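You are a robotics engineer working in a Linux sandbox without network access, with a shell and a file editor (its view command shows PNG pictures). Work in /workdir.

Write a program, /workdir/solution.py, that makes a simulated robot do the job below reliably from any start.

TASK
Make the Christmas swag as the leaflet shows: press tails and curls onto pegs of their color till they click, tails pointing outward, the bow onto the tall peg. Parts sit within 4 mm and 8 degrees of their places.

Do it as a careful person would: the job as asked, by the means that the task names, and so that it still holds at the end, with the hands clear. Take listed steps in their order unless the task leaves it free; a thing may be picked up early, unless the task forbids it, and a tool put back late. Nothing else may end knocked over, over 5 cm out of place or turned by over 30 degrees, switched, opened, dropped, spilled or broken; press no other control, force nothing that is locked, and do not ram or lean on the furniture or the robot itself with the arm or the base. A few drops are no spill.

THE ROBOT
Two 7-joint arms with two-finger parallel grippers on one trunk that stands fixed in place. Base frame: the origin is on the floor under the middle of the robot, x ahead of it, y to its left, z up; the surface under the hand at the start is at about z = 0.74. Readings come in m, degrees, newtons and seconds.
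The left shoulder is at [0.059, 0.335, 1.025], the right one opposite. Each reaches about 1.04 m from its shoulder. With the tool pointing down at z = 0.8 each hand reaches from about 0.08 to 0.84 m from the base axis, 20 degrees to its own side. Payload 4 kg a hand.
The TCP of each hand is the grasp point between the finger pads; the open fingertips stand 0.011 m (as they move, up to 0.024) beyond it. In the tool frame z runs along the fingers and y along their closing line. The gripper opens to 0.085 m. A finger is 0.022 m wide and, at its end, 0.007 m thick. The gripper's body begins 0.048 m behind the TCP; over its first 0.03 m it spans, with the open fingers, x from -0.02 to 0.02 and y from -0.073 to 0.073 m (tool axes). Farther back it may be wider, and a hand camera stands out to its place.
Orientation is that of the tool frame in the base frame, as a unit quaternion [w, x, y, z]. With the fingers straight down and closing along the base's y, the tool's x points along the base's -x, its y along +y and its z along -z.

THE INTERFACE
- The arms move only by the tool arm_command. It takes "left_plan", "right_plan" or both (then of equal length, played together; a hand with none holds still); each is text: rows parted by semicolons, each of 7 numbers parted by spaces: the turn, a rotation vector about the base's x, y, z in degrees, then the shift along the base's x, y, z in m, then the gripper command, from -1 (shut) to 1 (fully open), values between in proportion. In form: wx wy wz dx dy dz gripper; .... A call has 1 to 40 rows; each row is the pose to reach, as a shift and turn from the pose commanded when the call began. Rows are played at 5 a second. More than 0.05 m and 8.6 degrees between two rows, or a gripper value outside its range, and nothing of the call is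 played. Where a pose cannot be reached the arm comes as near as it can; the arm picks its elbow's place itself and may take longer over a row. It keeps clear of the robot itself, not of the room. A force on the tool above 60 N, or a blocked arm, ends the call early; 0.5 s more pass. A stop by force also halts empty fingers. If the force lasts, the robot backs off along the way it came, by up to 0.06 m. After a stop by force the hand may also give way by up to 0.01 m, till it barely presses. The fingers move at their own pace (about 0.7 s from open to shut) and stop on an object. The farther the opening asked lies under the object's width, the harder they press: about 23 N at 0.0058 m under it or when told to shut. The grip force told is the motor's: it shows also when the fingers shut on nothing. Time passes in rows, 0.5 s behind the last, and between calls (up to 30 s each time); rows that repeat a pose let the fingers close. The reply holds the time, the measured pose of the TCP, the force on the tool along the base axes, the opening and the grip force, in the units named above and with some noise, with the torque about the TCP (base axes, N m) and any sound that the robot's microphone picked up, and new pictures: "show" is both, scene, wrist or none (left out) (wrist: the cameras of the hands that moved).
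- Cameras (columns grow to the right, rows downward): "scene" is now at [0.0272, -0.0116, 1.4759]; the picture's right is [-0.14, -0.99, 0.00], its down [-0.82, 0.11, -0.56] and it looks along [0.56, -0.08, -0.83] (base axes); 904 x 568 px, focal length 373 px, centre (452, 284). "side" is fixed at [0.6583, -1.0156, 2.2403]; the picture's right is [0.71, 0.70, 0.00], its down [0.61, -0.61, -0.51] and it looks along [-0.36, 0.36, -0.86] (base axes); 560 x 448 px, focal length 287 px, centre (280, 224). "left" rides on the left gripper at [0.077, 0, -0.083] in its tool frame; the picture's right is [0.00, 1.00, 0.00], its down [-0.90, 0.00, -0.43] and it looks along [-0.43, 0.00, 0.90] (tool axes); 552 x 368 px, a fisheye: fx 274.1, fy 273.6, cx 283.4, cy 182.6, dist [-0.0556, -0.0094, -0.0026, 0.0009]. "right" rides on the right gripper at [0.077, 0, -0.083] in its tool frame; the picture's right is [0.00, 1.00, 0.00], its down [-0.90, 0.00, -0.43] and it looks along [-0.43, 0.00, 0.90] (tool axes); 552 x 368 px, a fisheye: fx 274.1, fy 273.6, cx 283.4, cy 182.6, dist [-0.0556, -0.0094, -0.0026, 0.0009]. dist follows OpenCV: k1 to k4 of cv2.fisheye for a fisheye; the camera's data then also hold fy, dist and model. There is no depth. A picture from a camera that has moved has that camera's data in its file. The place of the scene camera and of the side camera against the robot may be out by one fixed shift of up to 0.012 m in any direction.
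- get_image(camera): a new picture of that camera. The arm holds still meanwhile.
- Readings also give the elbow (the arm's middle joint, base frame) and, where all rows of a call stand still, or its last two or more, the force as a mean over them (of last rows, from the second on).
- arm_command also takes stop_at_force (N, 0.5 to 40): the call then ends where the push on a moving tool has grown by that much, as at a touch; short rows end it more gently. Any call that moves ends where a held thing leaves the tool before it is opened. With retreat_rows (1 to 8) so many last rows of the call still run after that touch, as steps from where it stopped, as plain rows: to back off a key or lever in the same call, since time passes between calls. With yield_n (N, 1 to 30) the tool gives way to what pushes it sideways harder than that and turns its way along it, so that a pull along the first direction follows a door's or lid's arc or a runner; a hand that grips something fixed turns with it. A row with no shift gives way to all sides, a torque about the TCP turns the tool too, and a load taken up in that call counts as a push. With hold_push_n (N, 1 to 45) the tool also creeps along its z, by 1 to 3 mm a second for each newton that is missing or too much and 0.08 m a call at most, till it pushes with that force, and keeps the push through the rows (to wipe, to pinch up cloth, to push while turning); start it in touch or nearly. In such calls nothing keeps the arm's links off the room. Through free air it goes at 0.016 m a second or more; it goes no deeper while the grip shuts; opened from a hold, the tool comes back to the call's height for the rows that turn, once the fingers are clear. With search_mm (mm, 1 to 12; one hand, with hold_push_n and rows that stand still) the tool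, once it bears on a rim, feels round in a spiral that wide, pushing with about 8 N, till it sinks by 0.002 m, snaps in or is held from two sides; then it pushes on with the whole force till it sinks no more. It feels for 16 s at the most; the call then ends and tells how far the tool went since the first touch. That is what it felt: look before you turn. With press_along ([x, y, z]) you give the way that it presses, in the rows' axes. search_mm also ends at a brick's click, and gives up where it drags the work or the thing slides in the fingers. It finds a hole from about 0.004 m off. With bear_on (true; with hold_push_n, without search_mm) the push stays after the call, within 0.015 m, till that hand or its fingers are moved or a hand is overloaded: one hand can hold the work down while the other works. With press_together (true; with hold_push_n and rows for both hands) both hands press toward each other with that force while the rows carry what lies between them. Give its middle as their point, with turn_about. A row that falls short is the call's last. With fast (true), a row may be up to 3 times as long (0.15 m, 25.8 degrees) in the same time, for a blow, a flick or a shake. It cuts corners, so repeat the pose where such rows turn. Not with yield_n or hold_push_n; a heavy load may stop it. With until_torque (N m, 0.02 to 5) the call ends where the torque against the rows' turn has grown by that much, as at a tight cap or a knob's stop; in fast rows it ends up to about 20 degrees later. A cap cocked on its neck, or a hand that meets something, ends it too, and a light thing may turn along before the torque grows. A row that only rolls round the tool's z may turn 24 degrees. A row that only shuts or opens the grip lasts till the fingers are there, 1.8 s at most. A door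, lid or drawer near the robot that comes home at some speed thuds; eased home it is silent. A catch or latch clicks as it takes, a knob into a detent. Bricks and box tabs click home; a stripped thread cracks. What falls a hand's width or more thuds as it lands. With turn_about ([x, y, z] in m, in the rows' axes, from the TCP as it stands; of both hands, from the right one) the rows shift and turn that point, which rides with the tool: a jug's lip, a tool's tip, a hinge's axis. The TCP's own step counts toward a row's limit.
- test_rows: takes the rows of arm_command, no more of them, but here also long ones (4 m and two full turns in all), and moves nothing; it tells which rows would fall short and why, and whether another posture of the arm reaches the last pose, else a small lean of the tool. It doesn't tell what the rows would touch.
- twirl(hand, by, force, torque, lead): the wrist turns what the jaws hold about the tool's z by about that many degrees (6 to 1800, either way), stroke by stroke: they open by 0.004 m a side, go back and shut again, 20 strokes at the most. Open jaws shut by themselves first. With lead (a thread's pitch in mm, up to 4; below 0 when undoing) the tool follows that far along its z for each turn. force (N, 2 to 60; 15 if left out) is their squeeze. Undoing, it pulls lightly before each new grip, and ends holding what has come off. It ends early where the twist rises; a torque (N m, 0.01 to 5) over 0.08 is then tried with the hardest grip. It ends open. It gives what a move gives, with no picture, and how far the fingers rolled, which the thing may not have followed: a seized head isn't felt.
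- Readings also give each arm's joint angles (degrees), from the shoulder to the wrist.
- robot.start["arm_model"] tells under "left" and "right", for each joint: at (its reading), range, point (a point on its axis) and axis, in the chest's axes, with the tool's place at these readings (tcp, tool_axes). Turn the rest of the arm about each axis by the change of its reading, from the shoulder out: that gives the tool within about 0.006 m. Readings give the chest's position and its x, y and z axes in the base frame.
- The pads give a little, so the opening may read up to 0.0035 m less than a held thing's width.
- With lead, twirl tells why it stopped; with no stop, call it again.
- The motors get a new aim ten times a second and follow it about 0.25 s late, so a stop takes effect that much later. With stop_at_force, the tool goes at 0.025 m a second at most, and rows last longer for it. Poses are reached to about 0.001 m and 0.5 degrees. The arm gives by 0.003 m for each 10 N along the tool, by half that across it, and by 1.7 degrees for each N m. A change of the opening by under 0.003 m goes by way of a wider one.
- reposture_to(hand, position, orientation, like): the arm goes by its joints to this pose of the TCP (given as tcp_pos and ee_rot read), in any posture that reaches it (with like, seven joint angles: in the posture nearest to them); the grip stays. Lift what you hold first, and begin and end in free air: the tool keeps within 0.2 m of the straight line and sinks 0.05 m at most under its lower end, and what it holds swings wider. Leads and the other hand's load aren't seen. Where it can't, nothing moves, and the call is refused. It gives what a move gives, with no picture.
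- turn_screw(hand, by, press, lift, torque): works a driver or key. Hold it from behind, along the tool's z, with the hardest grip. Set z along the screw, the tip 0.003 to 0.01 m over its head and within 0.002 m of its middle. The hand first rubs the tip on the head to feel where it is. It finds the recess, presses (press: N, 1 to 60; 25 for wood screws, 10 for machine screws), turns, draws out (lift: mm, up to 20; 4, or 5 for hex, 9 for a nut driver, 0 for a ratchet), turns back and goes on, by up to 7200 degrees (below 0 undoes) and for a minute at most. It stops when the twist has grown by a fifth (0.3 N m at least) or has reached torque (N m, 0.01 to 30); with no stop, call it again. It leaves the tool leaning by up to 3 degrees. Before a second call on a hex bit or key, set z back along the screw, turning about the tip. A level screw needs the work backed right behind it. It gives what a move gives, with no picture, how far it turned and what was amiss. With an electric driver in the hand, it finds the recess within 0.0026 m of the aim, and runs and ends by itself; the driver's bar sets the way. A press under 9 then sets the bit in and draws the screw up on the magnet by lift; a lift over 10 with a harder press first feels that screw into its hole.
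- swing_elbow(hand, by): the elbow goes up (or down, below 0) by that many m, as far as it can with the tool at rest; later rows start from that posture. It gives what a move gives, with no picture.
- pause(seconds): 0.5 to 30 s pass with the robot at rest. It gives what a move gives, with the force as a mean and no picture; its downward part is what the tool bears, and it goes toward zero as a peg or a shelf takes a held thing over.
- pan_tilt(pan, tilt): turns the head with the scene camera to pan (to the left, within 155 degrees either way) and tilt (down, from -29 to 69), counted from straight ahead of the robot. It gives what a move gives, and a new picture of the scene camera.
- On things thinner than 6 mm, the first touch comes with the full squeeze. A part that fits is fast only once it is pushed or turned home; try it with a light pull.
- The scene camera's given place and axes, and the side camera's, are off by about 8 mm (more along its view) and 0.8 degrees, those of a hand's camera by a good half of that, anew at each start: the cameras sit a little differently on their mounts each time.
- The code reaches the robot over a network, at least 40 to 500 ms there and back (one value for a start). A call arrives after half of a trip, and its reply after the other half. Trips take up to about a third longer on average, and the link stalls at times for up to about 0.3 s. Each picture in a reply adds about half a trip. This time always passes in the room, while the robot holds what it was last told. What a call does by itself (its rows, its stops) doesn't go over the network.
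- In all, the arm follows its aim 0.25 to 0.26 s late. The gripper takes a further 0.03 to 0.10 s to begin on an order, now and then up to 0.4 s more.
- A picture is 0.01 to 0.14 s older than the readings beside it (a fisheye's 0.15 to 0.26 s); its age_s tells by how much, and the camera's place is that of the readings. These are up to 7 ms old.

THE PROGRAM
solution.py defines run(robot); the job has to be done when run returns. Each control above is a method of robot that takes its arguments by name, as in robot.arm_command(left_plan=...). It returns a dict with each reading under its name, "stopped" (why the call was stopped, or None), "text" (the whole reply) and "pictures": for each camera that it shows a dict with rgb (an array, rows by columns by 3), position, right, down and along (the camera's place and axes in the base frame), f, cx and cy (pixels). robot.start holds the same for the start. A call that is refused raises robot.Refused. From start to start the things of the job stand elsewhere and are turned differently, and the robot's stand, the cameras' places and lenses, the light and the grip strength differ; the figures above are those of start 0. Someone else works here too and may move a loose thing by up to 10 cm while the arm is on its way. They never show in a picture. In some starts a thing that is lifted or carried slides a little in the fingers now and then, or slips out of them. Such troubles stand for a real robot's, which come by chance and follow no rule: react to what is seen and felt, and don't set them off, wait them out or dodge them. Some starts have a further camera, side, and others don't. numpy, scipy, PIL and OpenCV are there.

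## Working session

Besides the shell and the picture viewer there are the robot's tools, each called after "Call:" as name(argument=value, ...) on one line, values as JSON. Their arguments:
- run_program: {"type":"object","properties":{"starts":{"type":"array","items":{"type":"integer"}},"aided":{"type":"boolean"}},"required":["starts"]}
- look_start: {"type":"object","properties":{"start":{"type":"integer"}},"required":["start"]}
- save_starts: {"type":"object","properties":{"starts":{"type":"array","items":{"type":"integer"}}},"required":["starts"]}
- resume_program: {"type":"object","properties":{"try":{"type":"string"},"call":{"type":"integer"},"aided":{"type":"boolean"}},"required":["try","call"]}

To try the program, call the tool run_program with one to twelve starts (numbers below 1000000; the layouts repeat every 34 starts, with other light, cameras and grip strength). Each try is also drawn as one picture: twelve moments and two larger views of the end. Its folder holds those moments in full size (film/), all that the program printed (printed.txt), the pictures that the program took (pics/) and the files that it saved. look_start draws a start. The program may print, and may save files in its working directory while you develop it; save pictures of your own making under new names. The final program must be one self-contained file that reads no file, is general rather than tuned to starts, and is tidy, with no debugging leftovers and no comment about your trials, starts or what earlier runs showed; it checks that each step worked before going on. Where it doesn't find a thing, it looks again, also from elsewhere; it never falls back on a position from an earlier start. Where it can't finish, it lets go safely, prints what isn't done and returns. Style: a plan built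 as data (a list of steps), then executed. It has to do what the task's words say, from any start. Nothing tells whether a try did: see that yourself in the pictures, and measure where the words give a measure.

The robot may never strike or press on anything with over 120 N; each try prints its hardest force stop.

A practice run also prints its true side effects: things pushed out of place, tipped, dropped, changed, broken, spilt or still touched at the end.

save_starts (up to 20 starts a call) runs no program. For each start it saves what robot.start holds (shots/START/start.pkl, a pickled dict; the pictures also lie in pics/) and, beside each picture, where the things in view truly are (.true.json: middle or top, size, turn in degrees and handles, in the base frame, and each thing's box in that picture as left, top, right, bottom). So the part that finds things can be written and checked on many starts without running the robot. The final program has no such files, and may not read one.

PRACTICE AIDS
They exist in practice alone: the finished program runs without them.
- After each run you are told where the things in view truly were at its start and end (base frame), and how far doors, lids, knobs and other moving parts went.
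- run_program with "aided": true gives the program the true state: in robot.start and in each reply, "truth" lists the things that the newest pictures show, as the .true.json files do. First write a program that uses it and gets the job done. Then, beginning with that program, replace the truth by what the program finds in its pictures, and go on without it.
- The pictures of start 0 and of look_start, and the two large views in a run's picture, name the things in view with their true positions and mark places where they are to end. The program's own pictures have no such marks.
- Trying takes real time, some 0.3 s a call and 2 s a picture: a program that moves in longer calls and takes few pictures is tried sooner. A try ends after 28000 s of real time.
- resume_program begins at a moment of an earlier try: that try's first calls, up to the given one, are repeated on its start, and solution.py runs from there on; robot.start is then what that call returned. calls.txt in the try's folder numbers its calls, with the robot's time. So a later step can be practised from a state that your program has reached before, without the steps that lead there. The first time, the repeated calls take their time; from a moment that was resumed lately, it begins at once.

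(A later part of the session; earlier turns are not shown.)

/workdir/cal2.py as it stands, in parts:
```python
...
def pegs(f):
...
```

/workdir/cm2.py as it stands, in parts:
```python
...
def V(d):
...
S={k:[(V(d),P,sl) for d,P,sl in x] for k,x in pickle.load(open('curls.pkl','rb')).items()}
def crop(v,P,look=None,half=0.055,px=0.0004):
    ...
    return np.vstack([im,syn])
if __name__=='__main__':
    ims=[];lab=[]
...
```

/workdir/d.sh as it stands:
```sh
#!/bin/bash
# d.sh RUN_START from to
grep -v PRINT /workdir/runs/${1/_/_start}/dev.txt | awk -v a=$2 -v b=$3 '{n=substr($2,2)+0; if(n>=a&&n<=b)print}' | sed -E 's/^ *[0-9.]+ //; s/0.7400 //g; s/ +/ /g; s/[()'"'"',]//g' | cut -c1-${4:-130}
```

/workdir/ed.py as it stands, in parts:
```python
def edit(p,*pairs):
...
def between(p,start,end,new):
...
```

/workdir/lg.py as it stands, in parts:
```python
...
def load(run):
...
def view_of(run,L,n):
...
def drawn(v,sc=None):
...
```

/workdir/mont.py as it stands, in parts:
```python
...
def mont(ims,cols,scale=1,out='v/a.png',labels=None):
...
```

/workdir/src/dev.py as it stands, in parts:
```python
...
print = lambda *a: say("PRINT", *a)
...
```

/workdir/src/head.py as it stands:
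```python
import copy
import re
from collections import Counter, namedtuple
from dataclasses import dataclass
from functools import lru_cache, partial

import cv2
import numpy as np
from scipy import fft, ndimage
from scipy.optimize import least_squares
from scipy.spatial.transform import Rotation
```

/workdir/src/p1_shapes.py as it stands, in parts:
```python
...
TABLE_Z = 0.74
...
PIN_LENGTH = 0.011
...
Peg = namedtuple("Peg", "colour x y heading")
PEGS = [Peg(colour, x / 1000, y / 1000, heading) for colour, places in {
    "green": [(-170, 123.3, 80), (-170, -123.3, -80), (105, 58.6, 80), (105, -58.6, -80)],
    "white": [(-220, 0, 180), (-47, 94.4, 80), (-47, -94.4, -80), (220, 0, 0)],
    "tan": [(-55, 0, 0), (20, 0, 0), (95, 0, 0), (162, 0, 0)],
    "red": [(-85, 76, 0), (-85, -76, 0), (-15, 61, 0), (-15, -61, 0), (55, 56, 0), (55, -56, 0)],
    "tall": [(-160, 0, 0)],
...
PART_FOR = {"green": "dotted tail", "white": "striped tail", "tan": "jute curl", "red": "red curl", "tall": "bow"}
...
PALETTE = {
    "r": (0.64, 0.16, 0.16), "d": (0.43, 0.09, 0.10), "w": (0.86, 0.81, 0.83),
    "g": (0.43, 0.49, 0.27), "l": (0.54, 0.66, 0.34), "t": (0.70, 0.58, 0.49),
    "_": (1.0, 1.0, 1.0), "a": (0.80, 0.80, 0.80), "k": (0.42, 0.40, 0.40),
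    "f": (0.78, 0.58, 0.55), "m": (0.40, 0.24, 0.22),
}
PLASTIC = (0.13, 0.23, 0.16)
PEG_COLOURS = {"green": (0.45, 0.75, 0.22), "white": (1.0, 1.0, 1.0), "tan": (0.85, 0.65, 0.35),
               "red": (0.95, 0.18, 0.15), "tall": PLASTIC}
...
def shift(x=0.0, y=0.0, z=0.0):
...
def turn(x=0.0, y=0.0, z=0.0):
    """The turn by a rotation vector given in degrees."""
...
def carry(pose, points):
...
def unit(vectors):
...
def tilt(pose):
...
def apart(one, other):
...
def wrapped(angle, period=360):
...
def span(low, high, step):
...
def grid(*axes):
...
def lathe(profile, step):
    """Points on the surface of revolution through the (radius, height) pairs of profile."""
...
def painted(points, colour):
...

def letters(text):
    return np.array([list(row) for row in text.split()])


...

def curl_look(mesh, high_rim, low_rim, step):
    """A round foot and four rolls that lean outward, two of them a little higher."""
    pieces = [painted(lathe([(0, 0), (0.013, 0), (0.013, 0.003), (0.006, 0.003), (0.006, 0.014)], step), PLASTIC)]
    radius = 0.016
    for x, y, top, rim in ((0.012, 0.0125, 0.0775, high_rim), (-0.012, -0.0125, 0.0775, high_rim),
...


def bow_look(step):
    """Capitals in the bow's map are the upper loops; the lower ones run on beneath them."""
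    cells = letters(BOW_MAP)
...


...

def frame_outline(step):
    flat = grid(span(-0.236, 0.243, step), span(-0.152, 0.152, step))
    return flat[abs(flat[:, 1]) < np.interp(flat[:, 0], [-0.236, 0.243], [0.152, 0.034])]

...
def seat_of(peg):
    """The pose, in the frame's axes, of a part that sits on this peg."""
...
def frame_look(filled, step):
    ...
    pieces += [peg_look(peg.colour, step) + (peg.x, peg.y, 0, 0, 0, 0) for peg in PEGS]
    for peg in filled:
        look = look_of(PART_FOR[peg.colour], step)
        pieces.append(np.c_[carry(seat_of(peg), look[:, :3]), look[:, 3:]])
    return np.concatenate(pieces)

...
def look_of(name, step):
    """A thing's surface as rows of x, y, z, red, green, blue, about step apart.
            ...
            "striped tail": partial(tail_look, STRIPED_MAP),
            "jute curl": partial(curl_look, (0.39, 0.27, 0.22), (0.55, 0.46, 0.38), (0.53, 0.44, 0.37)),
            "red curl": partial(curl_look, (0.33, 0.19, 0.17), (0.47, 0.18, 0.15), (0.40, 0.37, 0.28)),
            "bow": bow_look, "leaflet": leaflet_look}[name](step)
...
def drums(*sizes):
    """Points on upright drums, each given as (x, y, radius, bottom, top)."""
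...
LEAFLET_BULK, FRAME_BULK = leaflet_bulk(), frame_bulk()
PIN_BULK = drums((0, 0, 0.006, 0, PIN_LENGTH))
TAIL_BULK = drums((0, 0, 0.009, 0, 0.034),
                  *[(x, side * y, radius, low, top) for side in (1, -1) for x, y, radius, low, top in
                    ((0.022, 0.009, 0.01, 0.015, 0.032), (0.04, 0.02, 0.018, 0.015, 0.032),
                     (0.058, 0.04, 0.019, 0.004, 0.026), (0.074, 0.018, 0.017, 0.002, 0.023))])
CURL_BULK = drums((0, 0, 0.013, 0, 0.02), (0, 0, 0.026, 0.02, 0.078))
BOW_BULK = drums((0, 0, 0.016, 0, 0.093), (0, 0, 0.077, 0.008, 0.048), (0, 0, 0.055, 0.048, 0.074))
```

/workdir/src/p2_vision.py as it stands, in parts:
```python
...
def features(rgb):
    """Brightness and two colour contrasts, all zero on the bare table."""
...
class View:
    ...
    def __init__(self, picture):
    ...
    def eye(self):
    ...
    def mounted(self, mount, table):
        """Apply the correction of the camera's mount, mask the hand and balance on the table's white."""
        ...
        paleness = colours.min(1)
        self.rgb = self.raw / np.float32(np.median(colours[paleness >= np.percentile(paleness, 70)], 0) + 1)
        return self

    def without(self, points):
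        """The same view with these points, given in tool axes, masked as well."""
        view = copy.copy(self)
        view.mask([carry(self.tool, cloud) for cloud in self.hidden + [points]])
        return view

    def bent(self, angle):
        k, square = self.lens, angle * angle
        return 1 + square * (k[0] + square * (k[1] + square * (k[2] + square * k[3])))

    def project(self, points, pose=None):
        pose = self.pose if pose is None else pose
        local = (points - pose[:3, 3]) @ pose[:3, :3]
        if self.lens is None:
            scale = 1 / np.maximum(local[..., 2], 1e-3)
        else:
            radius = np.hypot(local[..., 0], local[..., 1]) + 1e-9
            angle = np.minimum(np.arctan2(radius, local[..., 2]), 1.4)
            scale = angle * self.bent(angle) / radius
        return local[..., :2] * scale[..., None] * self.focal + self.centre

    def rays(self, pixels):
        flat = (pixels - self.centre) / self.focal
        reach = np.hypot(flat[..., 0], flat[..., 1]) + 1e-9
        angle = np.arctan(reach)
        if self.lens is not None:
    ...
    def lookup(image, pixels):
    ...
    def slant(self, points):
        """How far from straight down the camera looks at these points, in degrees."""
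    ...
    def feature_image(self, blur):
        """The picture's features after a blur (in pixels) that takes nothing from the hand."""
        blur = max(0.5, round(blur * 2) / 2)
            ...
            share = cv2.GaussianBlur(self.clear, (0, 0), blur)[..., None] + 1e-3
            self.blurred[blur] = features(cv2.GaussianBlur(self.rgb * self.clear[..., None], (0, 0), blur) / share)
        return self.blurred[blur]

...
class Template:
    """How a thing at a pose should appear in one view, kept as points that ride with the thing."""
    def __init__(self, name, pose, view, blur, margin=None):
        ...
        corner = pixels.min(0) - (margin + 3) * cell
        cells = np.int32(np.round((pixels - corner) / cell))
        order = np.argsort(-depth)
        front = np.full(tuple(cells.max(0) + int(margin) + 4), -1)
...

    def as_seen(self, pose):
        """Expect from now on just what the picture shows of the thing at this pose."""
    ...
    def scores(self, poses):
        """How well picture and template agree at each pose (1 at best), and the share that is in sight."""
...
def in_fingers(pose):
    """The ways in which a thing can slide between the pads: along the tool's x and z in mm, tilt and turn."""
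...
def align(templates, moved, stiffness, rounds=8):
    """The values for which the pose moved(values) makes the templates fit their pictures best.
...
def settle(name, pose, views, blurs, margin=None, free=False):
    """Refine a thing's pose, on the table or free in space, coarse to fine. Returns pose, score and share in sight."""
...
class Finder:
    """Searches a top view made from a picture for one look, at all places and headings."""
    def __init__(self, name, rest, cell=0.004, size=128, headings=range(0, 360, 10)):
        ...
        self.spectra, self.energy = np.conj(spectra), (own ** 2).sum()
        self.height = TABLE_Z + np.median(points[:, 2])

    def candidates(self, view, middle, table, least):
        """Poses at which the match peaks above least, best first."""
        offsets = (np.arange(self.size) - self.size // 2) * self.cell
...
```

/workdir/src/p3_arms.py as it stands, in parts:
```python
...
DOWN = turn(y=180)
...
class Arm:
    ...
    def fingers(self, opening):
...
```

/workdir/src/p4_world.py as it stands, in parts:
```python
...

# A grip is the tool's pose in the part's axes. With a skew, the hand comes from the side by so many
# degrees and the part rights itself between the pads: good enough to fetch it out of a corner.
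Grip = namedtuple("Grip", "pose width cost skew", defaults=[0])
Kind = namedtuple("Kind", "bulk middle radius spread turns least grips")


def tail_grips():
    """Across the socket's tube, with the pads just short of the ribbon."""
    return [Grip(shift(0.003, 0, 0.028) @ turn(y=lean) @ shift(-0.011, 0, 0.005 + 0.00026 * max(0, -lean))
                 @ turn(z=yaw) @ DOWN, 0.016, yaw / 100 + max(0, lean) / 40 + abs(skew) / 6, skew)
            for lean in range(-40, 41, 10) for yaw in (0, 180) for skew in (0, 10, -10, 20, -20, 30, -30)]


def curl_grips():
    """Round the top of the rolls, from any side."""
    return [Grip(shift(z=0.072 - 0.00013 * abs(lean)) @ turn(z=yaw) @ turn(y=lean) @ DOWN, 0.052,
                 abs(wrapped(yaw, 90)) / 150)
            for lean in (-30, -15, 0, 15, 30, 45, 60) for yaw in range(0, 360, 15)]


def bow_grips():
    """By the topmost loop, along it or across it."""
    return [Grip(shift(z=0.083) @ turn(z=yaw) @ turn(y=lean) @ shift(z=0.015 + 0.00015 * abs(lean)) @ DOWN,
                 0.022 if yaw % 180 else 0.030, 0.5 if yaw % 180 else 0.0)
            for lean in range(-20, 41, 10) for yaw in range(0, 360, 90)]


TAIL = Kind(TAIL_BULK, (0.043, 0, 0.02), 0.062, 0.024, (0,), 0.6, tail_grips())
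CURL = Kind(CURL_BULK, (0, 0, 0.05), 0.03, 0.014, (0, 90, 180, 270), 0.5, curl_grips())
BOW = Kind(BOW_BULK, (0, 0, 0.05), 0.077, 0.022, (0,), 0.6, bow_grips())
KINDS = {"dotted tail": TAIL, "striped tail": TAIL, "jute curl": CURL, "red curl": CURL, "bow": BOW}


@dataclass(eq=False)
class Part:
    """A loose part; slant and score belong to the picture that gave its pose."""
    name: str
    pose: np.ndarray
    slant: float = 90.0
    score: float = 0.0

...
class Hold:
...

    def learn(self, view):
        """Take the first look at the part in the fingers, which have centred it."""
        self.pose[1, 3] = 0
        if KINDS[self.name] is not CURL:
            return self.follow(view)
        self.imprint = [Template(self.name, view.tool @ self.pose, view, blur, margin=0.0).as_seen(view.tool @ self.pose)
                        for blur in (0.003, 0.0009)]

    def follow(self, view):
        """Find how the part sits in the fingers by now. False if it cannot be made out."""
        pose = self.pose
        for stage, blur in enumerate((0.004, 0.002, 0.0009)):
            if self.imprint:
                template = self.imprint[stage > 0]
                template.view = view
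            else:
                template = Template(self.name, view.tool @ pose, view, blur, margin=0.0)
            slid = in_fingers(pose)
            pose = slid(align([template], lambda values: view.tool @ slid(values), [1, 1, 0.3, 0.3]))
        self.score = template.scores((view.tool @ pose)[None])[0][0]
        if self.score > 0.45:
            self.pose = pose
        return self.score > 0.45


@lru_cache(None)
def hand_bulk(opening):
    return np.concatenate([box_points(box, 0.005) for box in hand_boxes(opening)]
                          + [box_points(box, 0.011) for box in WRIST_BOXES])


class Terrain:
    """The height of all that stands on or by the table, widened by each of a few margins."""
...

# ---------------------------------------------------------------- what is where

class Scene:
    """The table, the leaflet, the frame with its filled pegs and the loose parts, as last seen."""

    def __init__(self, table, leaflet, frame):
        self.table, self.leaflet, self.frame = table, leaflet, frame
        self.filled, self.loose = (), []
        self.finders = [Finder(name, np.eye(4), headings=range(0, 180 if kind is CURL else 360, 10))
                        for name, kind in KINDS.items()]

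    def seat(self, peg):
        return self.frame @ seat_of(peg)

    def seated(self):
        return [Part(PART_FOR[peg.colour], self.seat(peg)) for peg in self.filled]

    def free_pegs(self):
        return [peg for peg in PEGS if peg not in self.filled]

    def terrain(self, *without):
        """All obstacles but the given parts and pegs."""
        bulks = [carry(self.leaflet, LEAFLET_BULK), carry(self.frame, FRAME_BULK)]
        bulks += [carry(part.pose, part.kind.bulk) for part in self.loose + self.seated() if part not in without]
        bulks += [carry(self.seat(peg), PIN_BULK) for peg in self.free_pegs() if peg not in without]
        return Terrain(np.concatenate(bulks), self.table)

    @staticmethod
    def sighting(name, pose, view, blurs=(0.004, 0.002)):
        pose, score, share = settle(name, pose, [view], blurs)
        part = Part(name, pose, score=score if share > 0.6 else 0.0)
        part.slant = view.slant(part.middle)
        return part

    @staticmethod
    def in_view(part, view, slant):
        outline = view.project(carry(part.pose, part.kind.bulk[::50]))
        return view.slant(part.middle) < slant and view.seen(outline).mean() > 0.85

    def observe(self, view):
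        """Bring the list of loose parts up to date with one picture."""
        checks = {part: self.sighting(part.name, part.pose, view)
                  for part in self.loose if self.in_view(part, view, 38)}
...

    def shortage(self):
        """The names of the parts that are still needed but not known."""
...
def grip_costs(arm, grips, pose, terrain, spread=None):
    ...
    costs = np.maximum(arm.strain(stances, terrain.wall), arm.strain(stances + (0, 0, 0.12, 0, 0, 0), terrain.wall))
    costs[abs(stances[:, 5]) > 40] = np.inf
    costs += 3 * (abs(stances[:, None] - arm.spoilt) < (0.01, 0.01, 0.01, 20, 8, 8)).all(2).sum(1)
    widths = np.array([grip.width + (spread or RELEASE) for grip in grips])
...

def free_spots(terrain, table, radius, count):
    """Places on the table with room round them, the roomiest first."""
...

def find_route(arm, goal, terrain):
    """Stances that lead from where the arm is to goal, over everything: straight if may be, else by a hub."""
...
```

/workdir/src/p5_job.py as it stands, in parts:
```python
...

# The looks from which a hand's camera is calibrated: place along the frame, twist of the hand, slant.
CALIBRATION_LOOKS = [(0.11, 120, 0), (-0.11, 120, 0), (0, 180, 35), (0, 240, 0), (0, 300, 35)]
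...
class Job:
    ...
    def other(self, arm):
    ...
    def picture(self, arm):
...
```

```bash
cd /workdir
cat > cm4.py <<'E'
from cm2 import *
import t3
from scipy.optimize import minimize
G=Template.__init__.__globals__
LY={k:[(V(d),P,sl) for d,P,sl in x] for k,x in pickle.load(open('lying.pkl','rb')).items()}
for k in LY: LY[k]=[x for x in LY[k] if (lambda r:r[0]>0.6 and r[1]>0.85 and x[2]<54)(np.ravel(Template(k,x[1],x[0],0.002).scores(x[1][None])))]
print({k:len(x) for k,x in LY.items()})
NB=11
def geom(p,step):
    foot,r1,r2,r3,hi,lo,a,b=p
    pieces=[np.c_[lathe([(0,0),(foot,0),(foot,0.003),(0.0065,0.003),(0.0065,0.014)],step)]];ids=[np.zeros(len(pieces[0]),int)]
    for x,y,top,low in((a,a,hi,0),(-a,-a,hi,0),(-b,b,lo,1),(b,-b,lo,1)):
        prof=[(0.006,0.012),(r1,0.028),(r2,0.048),(r3,top-0.004)]
        wall=lathe(prof,step);inner=lathe([(r-0.0025,z) for r,z in prof],step)
        edge=lathe([(r3,top-0.004),(r3,top),(r3-0.005,top)],step);slope=np.array([x,y])/(top-0.008)
        for pts,i in((wall,4+np.int32((wall[:,2]-0.012)/(top-0.016+1e-6)*NB)),(inner,np.full(len(inner),1)),(edge,np.full(len(edge),2+low))):
            pieces.append(pts+np.c_[np.outer(pts[:,2]-0.008,slope),-pts[:,:2]@slope]);ids.append(i)
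    return np.concatenate(pieces),np.concatenate(ids)
def colours(p,k):
    pts,ids=geom(p,0.0007);tot=np.zeros((4+NB,3));cnt=np.zeros(4+NB)
    for data,w in((S[k],1/len(S[k])),(LY[k],1/len(LY[k]))):
        for v,P,sl in data:
            Q=carry(P,pts);px=np.int32(np.round(v.project(Q)));o=np.argsort(-np.linalg.norm(Q-v.eye,axis=1))
            im=np.full(v.clear.shape,-1);ok=(px>=0).all(1)&(px<im.shape[::-1]).all(1);o=o[ok[o]];im[px[o,1],px[o,0]]=ids[o]
            m=ndimage.binary_erosion(ndimage.binary_closing(im>=0),iterations=2)&(im>=0)&(v.clear>0)
            ww=w/m.sum();np.add.at(tot,im[m],v.rgb[m]*ww);np.add.at(cnt,im[m],ww)
    return tot/cnt[:,None]
def install(p,C):
    cache={}
    def lk(name,step):
        if step not in cache: cache[step]=geom(p,step)
        pts,ids=cache[step];return np.c_[pts,C[name][ids]]
    G['look_of']=lk;return lk
def mean_score(blur=0.002):
    return [np.mean([Template(k,P,v,blur).scores(P[None])[0][0] for v,P,sl in D[k][::1 if D is LY else 2]]) for D in(S,LY) for k in S]
print('old',np.round(mean_score(),3))
p=np.array([0.0165,0.0115,0.015,0.016,0.0775,0.069,0.0122,0.0136])
for it in range(3):
    C={k:colours(p,k) for k in S};install(p,C)
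    for k in S:
        for i,(v,P,sl) in enumerate(LY[k]):
            fits=[settle(k,P@turn(z=r),[v],(0.003,0.002)) for r in range(0,180,22)]
            LY[k][i]=(v,max(fits,key=lambda f:f[1])[0],sl)
    best=np.mean(mean_score())
    for j in range(8):
        for d in (0.001,-0.001):
            while True:
                q=p.copy();q[j]+=d/(1+it)*(2 if j in(4,5) else 1);install(q,C);s=np.mean(mean_score())
                if s>best+2e-4: best,p=s,q
                else: break
    install(p,C);print(np.round(mean_score(),3),p.round(4))
C={k:colours(p,k) for k in S};lk=install(p,C)
for k in S: print(k,C[k].round(2).tolist())
pickle.dump((p,C,{k:[(v.__dict__|{'blurred':{}},P,sl) for v,P,sl in x] for k,x in LY.items()}),open('curlfit.pkl','wb'))
ims=[crop(v,P,lk(k,0.0007)) for k in LY for v,P,sl in LY[k][:5]]
mont(ims,8,0.62,labels=[str(i) for i in range(len(ims))])
E
time python3 cm4.py
```

```text
{'jute curl': 3, 'red curl': 8}
old [0.811 0.822 0.792 0.688]
[0.83  0.843 0.914 0.882] [0.0175 0.0125 0.014  0.016  0.0775 0.069  0.0122 0.0126]
[0.829 0.848 0.921 0.892] [0.0175 0.012  0.0145 0.0155 0.0775 0.069  0.0122 0.0126]
[0.829 0.85  0.919 0.893] [0.0175 0.012  0.0145 0.0155 0.0775 0.069  0.0122 0.0126]
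jute curl [[0.22, 0.28, 0.22], [0.43, 0.32, 0.28], [0.54, 0.42, 0.36], [0.54, 0.41, 0.35], [0.36, 0.34, 0.27], [0.44, 0.29, 0.25], [0.44, 0.3, 0.26], [0.4, 0.27, 0.23], [0.42, 0.29, 0.25], [0.45, 0.32, 0.27], [0.46, 0.31, 0.27], [0.55, 0.37, 0.33], [0.59, 0.35, 0.32], [0.63, 0.51, 0.48], [0.59, 0.39, 0.36]]
red curl [[0.3, 0.35, 0.27], [0.49, 0.34, 0.31], [0.54, 0.26, 0.22], [0.48, 0.35, 0.27], [0.55, 0.38, 0.31], [0.61, 0.23, 0.19], [0.57, 0.17, 0.14], [0.5, 0.25, 0.18], [0.44, 0.3, 0.2], [0.53, 0.23, 0.16], [0.57, 0.18, 0.14], [0.51, 0.2, 0.15], [0.45, 0.27, 0.19], [0.48, 0.27, 0.2], [0.54, 0.24, 0.19]]
real	1m19.502s
user	1m30.375s
sys	0m1.698s
```

View /workdir/v/a.png

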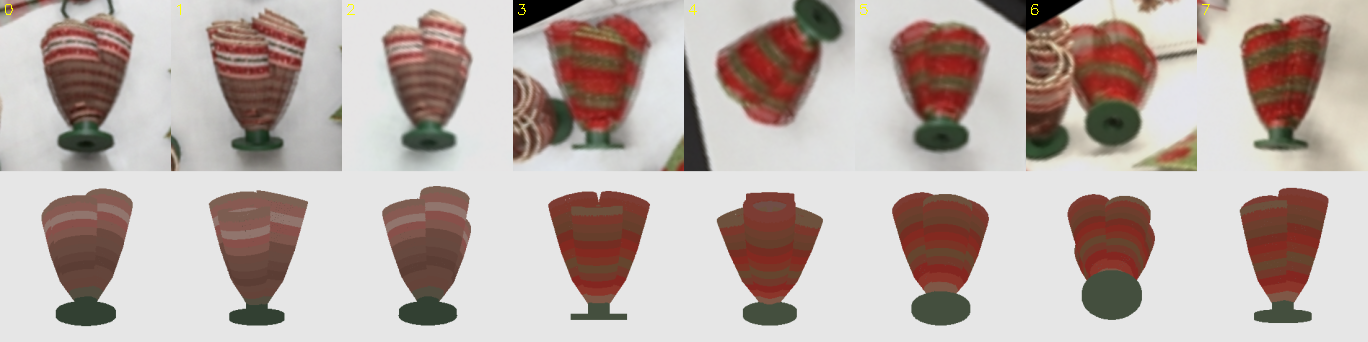

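```bash
cd /workdir && cat > gs.py <<'E'
from lg import *
for r in ('013_start0','013_start13','013_start5','013_start3','013_start22','012_start1','012_start22'):
    L=load('runs/'+r);out=[];prev=None
    for n,e in L.items():
        st=e.get('state')
        if not st: continue
        h=st['hold']
        if h and not prev and 'tail' in h[0]: out.append('%d%s'%(n,'R' if h[1][0,0]>0 else 'n'))
        prev=h
    print(r,*out)
E
python3 gs.py; ./d.sh 013_0 30 330 | grep -E "held|frame|SNAP" | sed -E 's/frame (True|None) [^h]*//' | head -40
```

```text
013_start0 79R 98n 180n 196R 217n 261n 281n 304n 323R 347n
013_start13 112R 131n 150R 171n 193n 228R 249n 288n
013_start5 82n 121R 140n 162R 182n 297n 414n 441n 468n 495n
pics 143 entries 142
013_start3 388R 412n
013_start22 295n
012_start1 87R 115R 145R 175R 205R 234R 311R 534R 645n 838R 882R 912R 942R 972R 1048R 1078n 1107R 1189R 1273R 1356R 1439R 1501R 1523n 1545R 1573R 1601R
012_start22 86n 107R 135R 163R 191R 219R 248R 324R 353R 393R 429R 459R 489R 519R 594R 647R 739R 830R 922R 1012R 1086R 1116R 1146R 1176R 1206R 1236R 1366R 1443R
#77 held w0.0160 -0.0002 -0.0000 0.0007 y0.1 t0
#79 hold sc0.92 -0.0010 -0.0000 0.0014 y2.6 t3
#81 hold sc0.92 -0.0009 -0.0000 0.0014 y2.7 t3
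#85 SNAP 1 touches 1
#96 held w0.0162 0.0003 0.0000 0.0005 y0.4 t0
#98 hold sc0.67 0.0027 0.0000 -0.0012 y0.6 t2
#100 hold sc0.68 0.0032 0.0000 -0.0020 y0.7 t2
#104 hold sc0.69 0.0039 0.0000 -0.0028 y0.7 t1
#108 hold sc0.67 0.0046 0.0000 -0.0033 y0.7 t1
#112 hold sc0.67 0.0051 0.0000 -0.0038 y0.7 t1
#116 hold sc0.67 0.0054 0.0000 -0.0041 y0.7 t1
#121 hold sc0.68 0.0053 0.0000 -0.0039 y0.7 t1
#126 hold sc0.68 0.0059 0.0000 -0.0041 y0.7 t1
#130 hold sc0.68 0.0064 0.0000 -0.0046 y0.7 t1
#135 hold sc0.69 0.0068 0.0000 -0.0049 y0.8 t2
#140 hold sc0.69 0.0071 0.0000 -0.0051 y0.7 t2
#145 hold sc0.68 0.0075 0.0000 -0.0054 y0.7 t2
#150 hold sc0.69 0.0077 0.0000 -0.0056 y0.6 t2
#155 hold sc0.68 0.0079 0.0000 -0.0057 y0.6 t3
#160 hold sc0.68 0.0080 0.0000 -0.0058 y0.6 t3
#165 SNAP 2 touches 14
#178 held w0.0158 0.0022 0.0000 -0.0018 y-0.3 t6
#194 held w0.0160 -0.0010 -0.0000 0.0007 y-1.9 t1
#196 hold sc0.91 -0.0009 -0.0000 0.0005 y-1.8 t1
#198 hold sc0.91 -0.0009 -0.0000 0.0006 y-1.8 t1
#202 SNAP 3 touches 1
#214 held w0.0157 0.0011 0.0000 -0.0015 y-0.1 t3
#217 hold sc0.71 0.0040 0.0000 -0.0039 y0.1 t0
#219 hold sc0.72 0.0053 0.0000 -0.0055 y-0.1 t1
#224 hold sc0.72 0.0075 0.0000 -0.0069 y-0.2 t5
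#229 hold sc0.73 0.0095 0.0000 -0.0067 y-0.7 t10
#234 hold sc0.80 0.0097 0.0000 -0.0052 y-1.6 t12
#239 hold sc0.83 0.0092 0.0000 -0.0047 y-1.6 t12
#244 SNAP 4 touches 5
#258 held w0.0162 -0.0004 0.0000 0.0003 y3.8 t7
#261 hold sc0.79 0.0026 0.0000 -0.0008 y3.6 t6
#263 hold sc0.79 0.0022 0.0000 -0.0007 y4.0 t6
#267 SNAP 5 touches 1
#278 held w0.0158 -0.0010 0.0000 0.0005 y5.0 t9
#281 hold sc0.72 0.0027 0.0000 -0.0004 y4.0 t8
```

```bash
cd /workdir && cp -r src src_013 && python3 - <<'E'
from ed import *
# ---- p1
edit('p1_shapes.py','''    "f": (0.78, 0.58, 0.55), "m": (0.40, 0.24, 0.22),
''','''    "f": (0.78, 0.58, 0.55), "m": (0.40, 0.24, 0.22),
    "j": (0.43, 0.30, 0.26), "p": (0.58, 0.35, 0.32), "s": (0.63, 0.51, 0.48), "b": (0.55, 0.44, 0.37),
    "e": (0.54, 0.19, 0.15), "o": (0.44, 0.30, 0.20), "i": (0.42, 0.27, 0.24), "v": (0.43, 0.37, 0.26),
''',
'''def letters(text):''','''def placed(look, pose):
    return np.c_[carry(pose, look[:, :3]), look[:, 3:]]


def letters(text):''',
'''    for peg in filled:
        look = look_of(PART_FOR[peg.colour], step)
        pieces.append(np.c_[carry(seat_of(peg), look[:, :3]), look[:, 3:]])
    return np.concatenate(pieces)''','''    return np.concatenate(pieces + [placed(look_of(PART_FOR[peg.colour], step), seat_of(peg)) for peg in filled])''',
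'''partial(curl_look, (0.39, 0.27, 0.22), (0.55, 0.46, 0.38), (0.53, 0.44, 0.37))''','''partial(curl_look, "jjjjjjjppsp", "j", "bb")''',
'''partial(curl_look, (0.33, 0.19, 0.17), (0.47, 0.18, 0.15), (0.40, 0.37, 0.28))''','''partial(curl_look, "eeeooeeeooe", "i", "ev")''',
'''def frame_outline(step):
    flat = grid(span(-0.236, 0.243, step), span(-0.152, 0.152, step))
    return flat[abs(flat[:, 1]) < np.interp(flat[:, 0], [-0.236, 0.243], [0.152, 0.034])]''',
'''def frame_outline(step, margin=0.0):
    flat = grid(span(-0.236 - margin, 0.243 + margin, step), span(-0.152 - margin, 0.152 + margin, step))
    return flat[abs(flat[:, 1]) < margin + np.interp(flat[:, 0], [-0.236, 0.243], [0.152, 0.034])]''',
'''CURL_BULK = drums((0, 0, 0.013, 0, 0.02), (0, 0, 0.026, 0.02, 0.078))''','''CURL_BULK = drums((0, 0, 0.017, 0, 0.014), (0, 0, 0.026, 0.014, 0.078))''')
between('p1_shapes.py','def curl_look(','def bow_look(','''def curl_look(bands, inside, rims, step):
    """A round foot and four banded rolls that lean outward, two of them a little higher."""
    pieces = [painted(lathe([(0, 0), (0.017, 0), (0.017, 0.003), (0.0065, 0.003), (0.0065, 0.014)], step), PLASTIC)]
    for corner, top, rim in zip([(1, 1), (-1, 1), (-1, -1), (1, -1)], 2 * (0.0775, 0.069), 2 * rims):
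        profile = [(0.006, 0.012), (0.012, 0.028), (0.0145, 0.048), (0.0155, top - 0.004)]
        wall = lathe(profile, step)
        band = np.int32(np.interp(wall[:, 2], [0.012, top - 0.004], [0, len(bands) - 0.01]))
        roll = np.concatenate([painted(wall, np.array([PALETTE[c] for c in bands])[band]),
                               painted(lathe([(radius - 0.0025, z) for radius, z in profile], step), PALETTE[inside]),
                               painted(lathe([profile[-1], (0.0155, top), (0.0105, top)], step), PALETTE[rim])])
        slope = 0.0124 * np.array(corner) / (top - 0.008)
        roll[:, :3] += np.c_[np.outer(roll[:, 2] - 0.008, slope), -roll[:, :2] @ slope]
        pieces.append(roll)
    return np.concatenate(pieces)


''')
# ---- p2
edit('p2_vision.py','''        self.rgb = self.raw / np.float32(np.median(colours[paleness >= np.percentile(paleness, 70)], 0) + 1)
        return self
''','''        self.rgb = self.raw / np.float32(np.median(colours[paleness >= np.percentile(paleness, 70)], 0) + 1)
        self.backdrop = np.ones_like(self.rgb)
        return self

    def raster(self, points, cell, corner, size):
        """For each cell of a raster over the picture, the foremost point near it and how many cells away that is."""
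        cells = np.int32(np.round((self.project(points) - corner) / cell))
        order = np.argsort(-np.linalg.norm(points - self.eye, axis=1))
        order = order[((cells[order] >= 0) & (cells[order] < size)).all(1)]
        front = np.full(size, -1)
        front[tuple(cells[order].T)] = order
        gap, nearest = ndimage.distance_transform_edt(front < 0, return_indices=True)
        return front[tuple(nearest)], gap

    def against(self, look, table):
        """The same view, in which only that counts which is over the table and differs from the known look."""
        cell = max(1.0, 0.0035 * self.focal[0] / max(self.eye[2] - TABLE_Z - 0.05, 0.08))
        size = np.int32(np.divide(self.raw.shape[1::-1], cell)) + 2
        front, gap = self.raster(look[:, :3], cell, 0, size)
        rays = self.rays(cell * np.stack(np.indices(size), -1))
        ground = self.eye[:2] + rays[..., :2] * (self.eye[2] - TABLE_Z) / np.maximum(-rays[..., 2:], 1e-3)
        known = np.dstack([np.where(ndimage.binary_closing(gap == 0)[..., None], look[front, 3:], 1.0),
                           ((ground > table[0] + 0.006) & (ground < table[1] - 0.006)).all(-1)])
        known = cv2.warpAffine(np.float32(known).swapaxes(0, 1), cell * np.eye(2, 3), self.raw.shape[1::-1])
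        view = copy.copy(self)
        view.backdrop, view.blurred = np.where(known[..., 3:] > 0.99, known[..., :3], self.rgb), {}
        return view
''',
'''        """The picture's features after a blur (in pixels) that takes nothing from the hand."""''',
'''        """The picture's features less the backdrop's, after a blur (in pixels) that takes nothing from the hand."""''',
'''            self.blurred[blur] = features(cv2.GaussianBlur(self.rgb * self.clear[..., None], (0, 0), blur) / share)
''','''            shown, known = (features(cv2.GaussianBlur(image * self.clear[..., None], (0, 0), blur) / share)
                            for image in (self.rgb, self.backdrop))
            self.blurred[blur] = shown - known
''')
between('p2_vision.py','        cells = np.int32(np.round((pixels - corner) / cell))\n','    def as_seen(','''        size = np.int32((pixels.max(0) - corner) / cell + margin) + 4
        front, gap = view.raster(points, cell, corner, size)
        behind = view.lookup(view.backdrop, (corner + cell * np.stack(np.indices(size), -1))
                             .clip(0, np.subtract(view.raw.shape[1::-1], 1)))
        before = np.where(ndimage.binary_closing(gap == 0)[..., None], look[front, 3:], behind)
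        shown, known = (features(cv2.GaussianBlur(np.float32(image), (0, 0), np.hypot(self.blur, 0.7) / cell))
                        for image in (before, behind))
        kept = np.argwhere(gap <= margin)
        kept = kept[::1 + len(kept) // 3000]
        rays = view.rays(kept * cell + corner)
        self.points = carry(np.linalg.inv(pose), view.eye + rays * depth[front[tuple(kept.T)], None])
        self.expected = (shown - known)[tuple(kept.T)]

''')
edit('p2_vision.py','''        self.height = TABLE_Z + np.median(points[:, 2])
''','''        self.height = TABLE_Z + np.median(points[:, 2])
''','''        """Poses at which the match peaks above least, best first."""''','''        """The poses round middle at which the match peaks above least, best first."""''')
# ---- p4
between('p4_world.py','# A grip is the tool','@dataclass\nclass Hold','''# A grip is the tool's pose in the part's axes. With a skew, the hand comes from the side by so many
# degrees and the part rights itself between the pads: good enough to fetch it out of a corner.
Grip = namedtuple("Grip", "pose width cost skew", defaults=[0])
# The rests of a kind are the turns in which it lies on a bare table, upright first; among other
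# things it may lean in any of its tumbles. Least is the lowest score at which it counts as seen.
Kind = namedtuple("Kind", "bulk middle radius spread turns least grips rests tumbles")


def tail_grips():
    """Across the socket's tube, with the pads just short of the ribbon: from above, or from behind and below.

    A yaw of 180 puts the hand's camera on the ribbon's side, from where it sees the tail slide.
    """
    above = [Grip(shift(0.003, 0, 0.028) @ turn(y=lean) @ shift(-0.011, 0, 0.005 + 0.00026 * max(0, -lean))
                  @ turn(z=yaw) @ DOWN, 0.016, (180 - yaw) / 45 + max(0, lean) / 40 + abs(skew) / 6, skew)
             for lean in range(-40, 41, 10) for yaw in (0, 180) for skew in (0, 10, -10, 20, -20, 30, -30)]
    below = [Grip(shift(z=0.012) @ turn(y=lean) @ shift(z=0.0145) @ turn(z=yaw) @ DOWN, 0.016, 1.0)
             for lean in (*range(-210, -120, 15), *range(-120, -89, 5)) for yaw in (0, 180)]
    return above + below


def curl_grips():
    """Round the rolls: at their top, or at their middle from the side."""
    return [Grip(shift(z=np.interp(abs(lean), [0, 45, 75], [0.072, 0.06, 0.052])) @ turn(z=yaw) @ turn(y=lean)
                 @ shift(z=np.interp(abs(lean), [15, 75], [0, 0.006])) @ DOWN, 0.052, abs(wrapped(yaw, 90)) / 150)
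            for lean in range(-120, 121, 15) for yaw in range(0, 360, 15)]


def bow_grips():
    """By the topmost loop, along it or across it."""
    return [Grip(shift(z=0.083) @ turn(z=yaw) @ turn(y=lean) @ shift(z=0.015 + 0.00015 * abs(lean)) @ DOWN,
                 0.022 if yaw % 180 else 0.030, 0.5 if yaw % 180 else 0.0)
            for lean in range(-40, 41, 10) for yaw in range(0, 360, 90)]


def tipped(tilts, sides):
    return [turn(y=angle) @ turn(z=side) for angle in tilts for side in sides]


TAIL = Kind(TAIL_BULK, (0.043, 0, 0.02), 0.062, 0.024, (0,), 0.6, tail_grips(),
            [np.eye(4), turn(y=169)], tipped((40, 90, 135), range(0, 360, 45)))
CURL = Kind(CURL_BULK, (0, 0, 0.045), 0.03, 0.014, (0, 90, 180, 270), 0.55, curl_grips(),
            [np.eye(4), turn(y=90)], tipped((30, 60, 90, 120, 150, 180), (0, 45, 135)))
BOW = Kind(BOW_BULK, (0, 0, 0.05), 0.077, 0.022, (0,), 0.6, bow_grips(),
           [np.eye(4)], tipped((25, 50), range(0, 360, 45)))
KINDS = {"dotted tail": TAIL, "striped tail": TAIL, "jute curl": CURL, "red curl": CURL, "bow": BOW}


def laid(kind, attitude):
    """The pose in which a part, turned so, touches the level of the origin and has its middle above it."""
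    return shift(*-carry(attitude, kind.middle)[:2], -carry(attitude, kind.bulk)[:, 2].min()) @ attitude


@dataclass(eq=False)
class Part:
    """A loose part; slant and score belong to the picture that gave its pose."""
    name: str
    pose: np.ndarray
    slant: float = 90.0
    score: float = 0.0

    @property
    def kind(self):
        return KINDS[self.name]

    @property
    def middle(self):
        return carry(self.pose, self.kind.middle)

    @property
    def bulk(self):
        return carry(self.pose, self.kind.bulk)

    @property
    def sure(self):
        return self.score > self.kind.least + 0.15

    def overlaps(self, other):
        return np.linalg.norm((self.middle - other.middle)[:2]) < 0.6 * (self.kind.radius + other.kind.radius)

    def coincides(self, other):
        return np.linalg.norm(self.middle - other.middle) < 0.025


''')
between('p4_world.py','    def learn(self, view):','@lru_cache(None)\ndef hand_bulk','''    def learn(self, view):
        """Take the first look at the part in the fingers, whose pads have centred and aligned its axis.

        Where the part's look says too little about how it sits, later pictures are compared with this one.
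        """
        axis = self.pose[:3, 2]
        self.pose = turn(*np.degrees(np.cross(axis, unit(axis * (1, 0, 1))))) @ self.pose
        self.pose[1, 3] = 0
        kind, pose = KINDS[self.name], view.tool @ self.pose
        if kind is BOW or kind is TAIL and self.pose[0, 0] > 0.5 and self.pose[2, 2] < -0.5:
            self.follow(view)
        else:
            self.imprint = [Template(self.name, pose, view, blur, margin=0.0).as_seen(pose) for blur in (0.003, 0.0009)]

    def follow(self, view):
        """Find how the part sits in the fingers by now. False if it cannot be made out."""
        pose = self.pose
        for stage, blur in enumerate((0.004, 0.002, 0.0009)):
            if self.imprint:
                template = self.imprint[stage > 0]
                template.view = view
            else:
                template = Template(self.name, view.tool @ pose, view, blur, margin=0.0)
            slid = in_fingers(pose)
            pose = slid(align([template], lambda values: view.tool @ slid(values), [1, 1, 0.3, 0.3]))
        before, after = template.scores(view.tool @ np.array([self.pose, pose]))[0]
        if after > max(0.45, before + 0.02):
            self.pose = pose
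        return max(before, after) > 0.45


''')
between('p4_world.py','class Scene:','    def shortage(self):','''class Scene:
    """The table, the leaflet, the frame with its filled pegs and the loose parts, as last seen."""

    def __init__(self, table, leaflet, frame):
        self.table, self.leaflet, self.frame = table, leaflet, frame
        self.filled, self.loose, self.bare_frame = (), [], look_of((), 0.0025)
        self.finders = [Finder(name, laid(kind, rest)) for name, kind in KINDS.items() for rest in kind.rests]

    def seat(self, peg):
        return self.frame @ seat_of(peg)

    def part_on(self, peg):
        return Part(PART_FOR[peg.colour], self.seat(peg))

    def seated(self):
        return [self.part_on(peg) for peg in self.filled]

    def free_pegs(self):
        return [peg for peg in PEGS if peg not in self.filled]

    def terrain(self, *without):
        """All obstacles but the given parts and pegs."""
        bulks = [carry(self.leaflet, LEAFLET_BULK), carry(self.frame, FRAME_BULK)]
        bulks += [part.bulk for part in self.loose + self.seated() if part not in without]
        bulks += [carry(self.seat(peg), PIN_BULK) for peg in self.free_pegs() if peg not in without]
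        return Terrain(np.concatenate(bulks), self.table)

    def on_frame(self, part):
        """Whether the part's lowest points are over the frame."""
        low = part.bulk[part.bulk[:, 2] < part.bulk[:, 2].min() + 0.004]
        return gap_between(low, carry(self.frame, FRAME_BULK[::5])) < 0.003

    def stands_free(self, part):
        return part.sure and tilt(part.pose) < 1 and abs(part.pose[2, 3] - TABLE_Z) < 0.001 and not self.on_frame(part)

    def blockers(self, peg):
        """The loose parts that lie on the frame or leave no room for the peg's part and the fingers."""
        seat = self.part_on(peg)
        return [part for part in self.loose if self.on_frame(part) or gap_between(part.bulk[::9], seat.bulk[::9]) < 0.008
                or gap_between(part.bulk[::9], seat.pose[None, :3, 3]) < 0.045]

    def free_spots(self, kind, terrain):
        """Places on the table with room for a part and clear of all seats, the roomiest first."""
        free = np.zeros(terrain.SHAPE, np.uint8)
        rows, columns = np.unravel_index(terrain.cells(self.table), terrain.SHAPE)
        free[rows[0]:rows[1], columns[0]:columns[1]] = 1
        free[terrain.heights > TABLE_Z + 0.002] = 0
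        for peg in self.free_pegs():
            seat = self.part_on(peg)
            free.ravel()[terrain.cells(np.concatenate([seat.bulk, carry(seat.pose, PEG_ROOM)]))] = 0
        room, spots = cv2.distanceTransform(free, cv2.DIST_L2, 5) * terrain.CELL, []
        while len(spots) < 20 and room.max() > kind.radius + 0.015:
            cell = np.unravel_index(room.argmax(), room.shape)
            spots.append(shift(*terrain.CORNER + np.multiply(cell, terrain.CELL), TABLE_Z))
            cv2.circle(room, (int(cell[1]), int(cell[0])), 45, 0, -1)
        return spots

    def learn_frame(self, views):
        """Take the colours of the bare frame from pictures of it."""
        flat = frame_outline(0.0025, 0.012)
        own = np.c_[flat, np.full(len(flat), 0.005)]
        points, colours = carry(self.frame, own), []
        for view in views:
            pixels = view.project(points)
            poor = ~view.seen(pixels) | (view.slant(points) > 45)
            colours.append(np.ma.array(view.lookup(view.rgb, pixels), mask=np.repeat(poor, 3)))
        self.bare_frame = np.c_[own, np.ma.median(np.ma.stack(colours), 0).filled(0.7)]

    def backed(self, view, parts=()):
        """The view against the frame, the parts that it bears and the given loose ones."""
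        looks = [placed(look_of(part.name, 0.0025), part.pose) for part in [*self.seated(), *parts]]
        return view.against(np.concatenate([placed(self.bare_frame, self.frame), *looks]), self.table)

    @staticmethod
    def sighting(name, pose, views, blurs=(0.004, 0.002), free=False):
        pose, score, share = settle(name, pose, views, blurs, free=free)
        part = Part(name, pose, score=score if share > 0.6 else 0.0)
        part.slant = views[0].slant(part.middle)
        return part

    @staticmethod
    def in_view(part, view):
        return view.slant(part.middle) < 40 and view.seen(view.project(part.bulk[::50])).mean() > 0.85

    def observe(self, view):
        """Bring the list of loose parts up to date with one picture."""
        checked = [part for part in self.loose if self.in_view(part, view)]
        backed = self.backed(view)
        for part in checked:
            seen = self.sighting(part.name, part.pose, [backed])
            if seen.score < part.kind.least - 0.15:
                self.loose.remove(part)
            elif seen.slant <= part.slant or apart(seen.pose, part.pose) > 0.008 or not seen.sure:
                part.pose, part.slant, part.score = seen.pose, seen.slant, seen.score
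        sure = [part for part in checked if part.sure and part in self.loose]
        backed, needed = self.backed(view, sure), {PART_FOR[peg.colour] for peg in self.free_pegs()}
        sightings = [self.sighting(finder.name, pose, [backed]) for finder in self.finders if finder.name in needed
                     for pose in finder.candidates(backed, view.eye, self.table, 0.35)[:6]
                     if self.in_view(Part(finder.name, pose), view)]
        for seen in sorted(sightings, key=lambda part: -part.score):
            self.enter(seen, sure)

    def enter(self, seen, apart_from):
        """Put a sighting in the place of what was known there, if it is better; it may touch the parts named."""
        rivals = [part for part in self.loose if part.coincides(seen) or part.overlaps(seen) and part not in apart_from]
        if (seen.score > max([seen.kind.least] + [part.score for part in rivals])
                and not any(seen.coincides(part) for part in self.seated())):
            self.loose = [part for part in self.loose if part not in rivals] + [seen]

    def oddities(self, view, least):
        """The places in view whose colour nothing known explains, the oddest first."""
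        view, offsets = self.backed(view, self.loose), span(-0.2, 0.2, 0.005)
        places = grid(view.eye[0] + offsets, view.eye[1] + offsets, [TABLE_Z + 0.025]).reshape(len(offsets), -1, 3)
        pixels, by_leaflet = view.project(places), carry(np.linalg.inv(self.leaflet), places)
        odd = view.lookup(view.feature_image(0.008 * view.focal[0] / (view.eye[2] - TABLE_Z)), pixels)
        odd = np.linalg.norm(odd * (0.5, 1, 1), axis=-1) * view.seen(pixels) * (view.slant(places) < 33)
        odd[(by_leaflet[..., 0] > 0) & (abs(by_leaflet[..., 1]) < 0.22)] = 0
        peaks = (odd == ndimage.maximum_filter(odd, 21)) & (odd > least)
        return list(places[peaks][np.argsort(-odd[peaks])])

    def identify(self, names, point, views):
        """Enter the part near point that explains the views best, however it lies. The first view is from above."""
        known = [part for part in self.loose if part.sure]
        views = [self.backed(view, known) for view in views]
        resting, guesses = [], []
        for name in names:
            kind = KINDS[name]
            for index, attitude in enumerate(kind.rests + kind.tumbles):
                poses = Finder(name, laid(kind, attitude), size=80).candidates(views[0], point, self.table, 0.2)
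                for pose in [pose for pose in poses if np.hypot(*(Part(name, pose).middle - point)[:2]) < 0.075][:2]:
                    if index < len(kind.rests):
                        resting.append(self.sighting(name, pose, views))
                    sight = views[0].eye - Part(name, pose).middle
                    raised = np.array([shift(*sight * height / sight[2]) @ pose for height in span(0, 0.08, 0.01)])
                    scores = sum(Template(name, raised[3], view, 0.005).scores(raised)[0] for view in views)
                    guesses.append((scores.max(), name, raised[scores.argmax()]))
        leaning = [self.sighting(name, pose, views, (0.005, 0.003, 0.002), free=True)
                   for _, name, pose in sorted(guesses, key=lambda guess: -guess[0])[:6]]
        resting = [part for part in resting if not self.on_frame(part)]
        if leaning:
            self.enter(max(resting + leaning, key=lambda part: part.score + 0.04 * (part in resting)), known)

''')
between('p4_world.py','def free_spots(terrain','def find_route','')
edit('p4_world.py','''# ---------------------------------------------------------------- what is where
''','''# ---------------------------------------------------------------- what is where

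def gap_between(points, others):
    """How near two clouds of points come to each other, seen from above."""
    return cKDTree(others[:, :2]).query(points[:, :2])[0].min()

''','''    costs[abs(stances[:, 5]) > 40] = np.inf
''','''    costs += np.where(abs(stances[:, 5]) > 40, np.inf, abs(stances[:, 5]) / 30)
''')
edit('head.py','from scipy.spatial.transform','from scipy.spatial import cKDTree\nfrom scipy.spatial.transform')
edit('p1_shapes.py','''PIN_BULK = drums((0, 0, 0.006, 0, PIN_LENGTH))
''','''PIN_BULK = drums((0, 0, 0.006, 0, PIN_LENGTH))
PEG_ROOM = drums((0, 0, 0.045, 0, PIN_LENGTH))
''')
E
cat ed.py; cat > ti.py <<'E'
# offline test of observe / oddities / identify on logged pictures
from lg import *
def scene(run,L,n):
    st=L[n]['state'];sc=Scene(st['table'],st['leaflet'],st['frame'].copy()) if 'S' not in scene.__dict__ else copy.copy(scene.S)
    scene.S=sc;sc.table,sc.leaflet=st['table'],st['leaflet'];sc.filled=tuple(Peg(*p) for p in st['filled']);sc.loose=[Part(*p) for p in st['loose']]
    cal=[k for k,e in L.items() if 'calibrate' in e['tags'] and 'state' in e][-5:];after=[k for k,e in L.items() if k>cal[-1] and 'state' in e][0]
    views=[view_of(run,L,k)[0].mounted(L[after]['state']['mount'],st['table']) for k in cal]
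    sc.frame=L[after]['state']['frame'];sc.learn_frame(views);sc.frame=st['frame'].copy()
    return sc
def txt(p): return '%s(%.3f %.3f %.3f t%.0f s%.2f)'%(p.name[:3],*p.middle,tilt(p.pose),p.score)
def overlay(v,parts):
    im=drawn(v)
    for p in parts:
        px=np.int32(v.project(carry(p.pose,look_of(p.name,0.0013)[:,:3]))).clip(0,(551,367));m=np.zeros(im.shape[:2],np.uint8);m[px[:,1],px[:,0]]=1
        m=cv2.morphologyEx(m,cv2.MORPH_CLOSE,np.ones((3,3)));im[cv2.morphologyEx(m,cv2.MORPH_GRADIENT,np.ones((2,2)))>0]=(255,0,0)
    return im
if __name__=='__main__':
    ims=[];lab=[]
    for a in sys.argv[1:]:
        run,ns=a.split(':');run='runs/'+run.replace('_','_start');L=load(run);ns=[int(n) for n in ns.split(',')]
        sc=scene(run,L,ns[0]);views=[view_of(run,L,n)[0] for n in ns]
        for p in sc.loose: p.slant=90
        t0=time.time();before=list(sc.loose);sc.observe(views[0]);t1=time.time()
        print(a,'%.1fs'%(t1-t0),'new',*[txt(p) for p in sc.loose if p not in before],'gone',*[txt(p) for p in before if p not in sc.loose],'short',dict(sc.shortage()))
        odd=sc.oddities(views[0],0.08);print('  odd',[np.round(o[:2],3).tolist() for o in odd])
        if len(views)>1:
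            for o in odd[:3]:
                before=list(sc.loose);t0=time.time();sc.identify(list(sc.shortage()),o,views);print('  id %.0fs'%(time.time()-t0),*[txt(p) for p in sc.loose if p not in before])
        print('  true',*['%s%s t%d'%(t['name'][:3],t['centre'],t['tilt']) for t in L[ns[0]]['truth'] if t.get('tilt',0)>3])
        for v in views[:2]: ims.append(overlay(v,sc.loose));lab.append(a)
        b=sc.backed(views[0],sc.loose);ims.append(np.uint8(np.clip(b.backdrop*200,0,255))[...,::-1].copy());lab.append('')
    mont(ims,3,0.8,labels=lab)
E
python3 ti.py 013_10:146,148,150 013_7:134,136,138 013_7:169,171,173 013_10:181,183,185
```

```text
def edit(p,*pairs):
    p='/workdir/src/'+p;s=open(p).read()
    for a,b in zip(pairs[::2],pairs[1::2]):
        assert s.count(a)==1,(p,a[:70],s.count(a))
        s=s.replace(a,b)
    open(p,'w').write(s)
def between(p,start,end,new):
    p='/workdir/src/'+p;s=open(p).read();i=s.index(start);j=s.index(end,i+1) if end else len(s)
    open(p,'w').write(s[:i]+new+s[j:])
013_10:146,148,150 2.8s new jut(0.419 0.048 0.766 t90 s0.70) gone short {'jute curl': 1, 'red curl': 1}
  odd [[0.584, 0.268], [0.384, 0.033], [0.529, 0.188], [0.344, 0.288], [0.514, 0.123], [0.394, 0.138], [0.434, 0.268], [0.384, 0.203], [0.459, 0.193], [0.439, 0.328]]
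  id 26s
  id 26s jut(0.385 0.041 0.758 t60 s0.62)
  id 16s
  true jut[0.657, 0.047, 0.765] t90 jut[0.405, 0.056, 0.771] t90 red[0.485, 0.481, 0.025] t90
013_7:134,136,138 3.2s new gone short {'jute curl': 2, 'red curl': 1}
  odd [[0.578, 0.281], [0.548, 0.196], [0.348, 0.251], [0.403, 0.176], [0.548, 0.126], [0.428, 0.111], [0.438, 0.246], [0.538, 0.061], [0.473, 0.186], [0.443, 0.006]]
  id 28s
  id 25s
  id 37s
  true
013_7:169,171,173 5.7s new red(0.387 -0.094 0.766 t90 s0.84) gone short {'jute curl': 2, 'red curl': 1, 'bow': 1}
  odd [[0.675, 0.086], [0.475, 0.231], [0.515, 0.146], [0.44, -0.004], [0.595, -0.024], [0.51, -0.079], [0.385, -0.099]]
  id 39s red(0.689 0.080 0.764 t90 s0.91)
  id 30s
  id 30s
  true red[0.682, 0.08, 0.765] t90
013_10:181,183,185 6.0s new jut(0.686 0.043 0.766 t90 s0.81) jut(0.419 0.054 0.785 t0 s0.68) bow(0.427 0.163 0.790 t0 s0.62) gone jut(0.666 0.006 0.785 t0 s0.57) short {'red curl': 2}
  odd [[0.492, 0.147], [0.587, 0.127], [0.387, 0.022], [0.527, -0.033], [0.437, 0.262]]
  id 19s
  id 22s
  id 25s
  true jut[0.684, 0.05, 0.765] t90 jut[0.405, 0.053, 0.77] t82 red[0.485, 0.481, 0.025] t90
```

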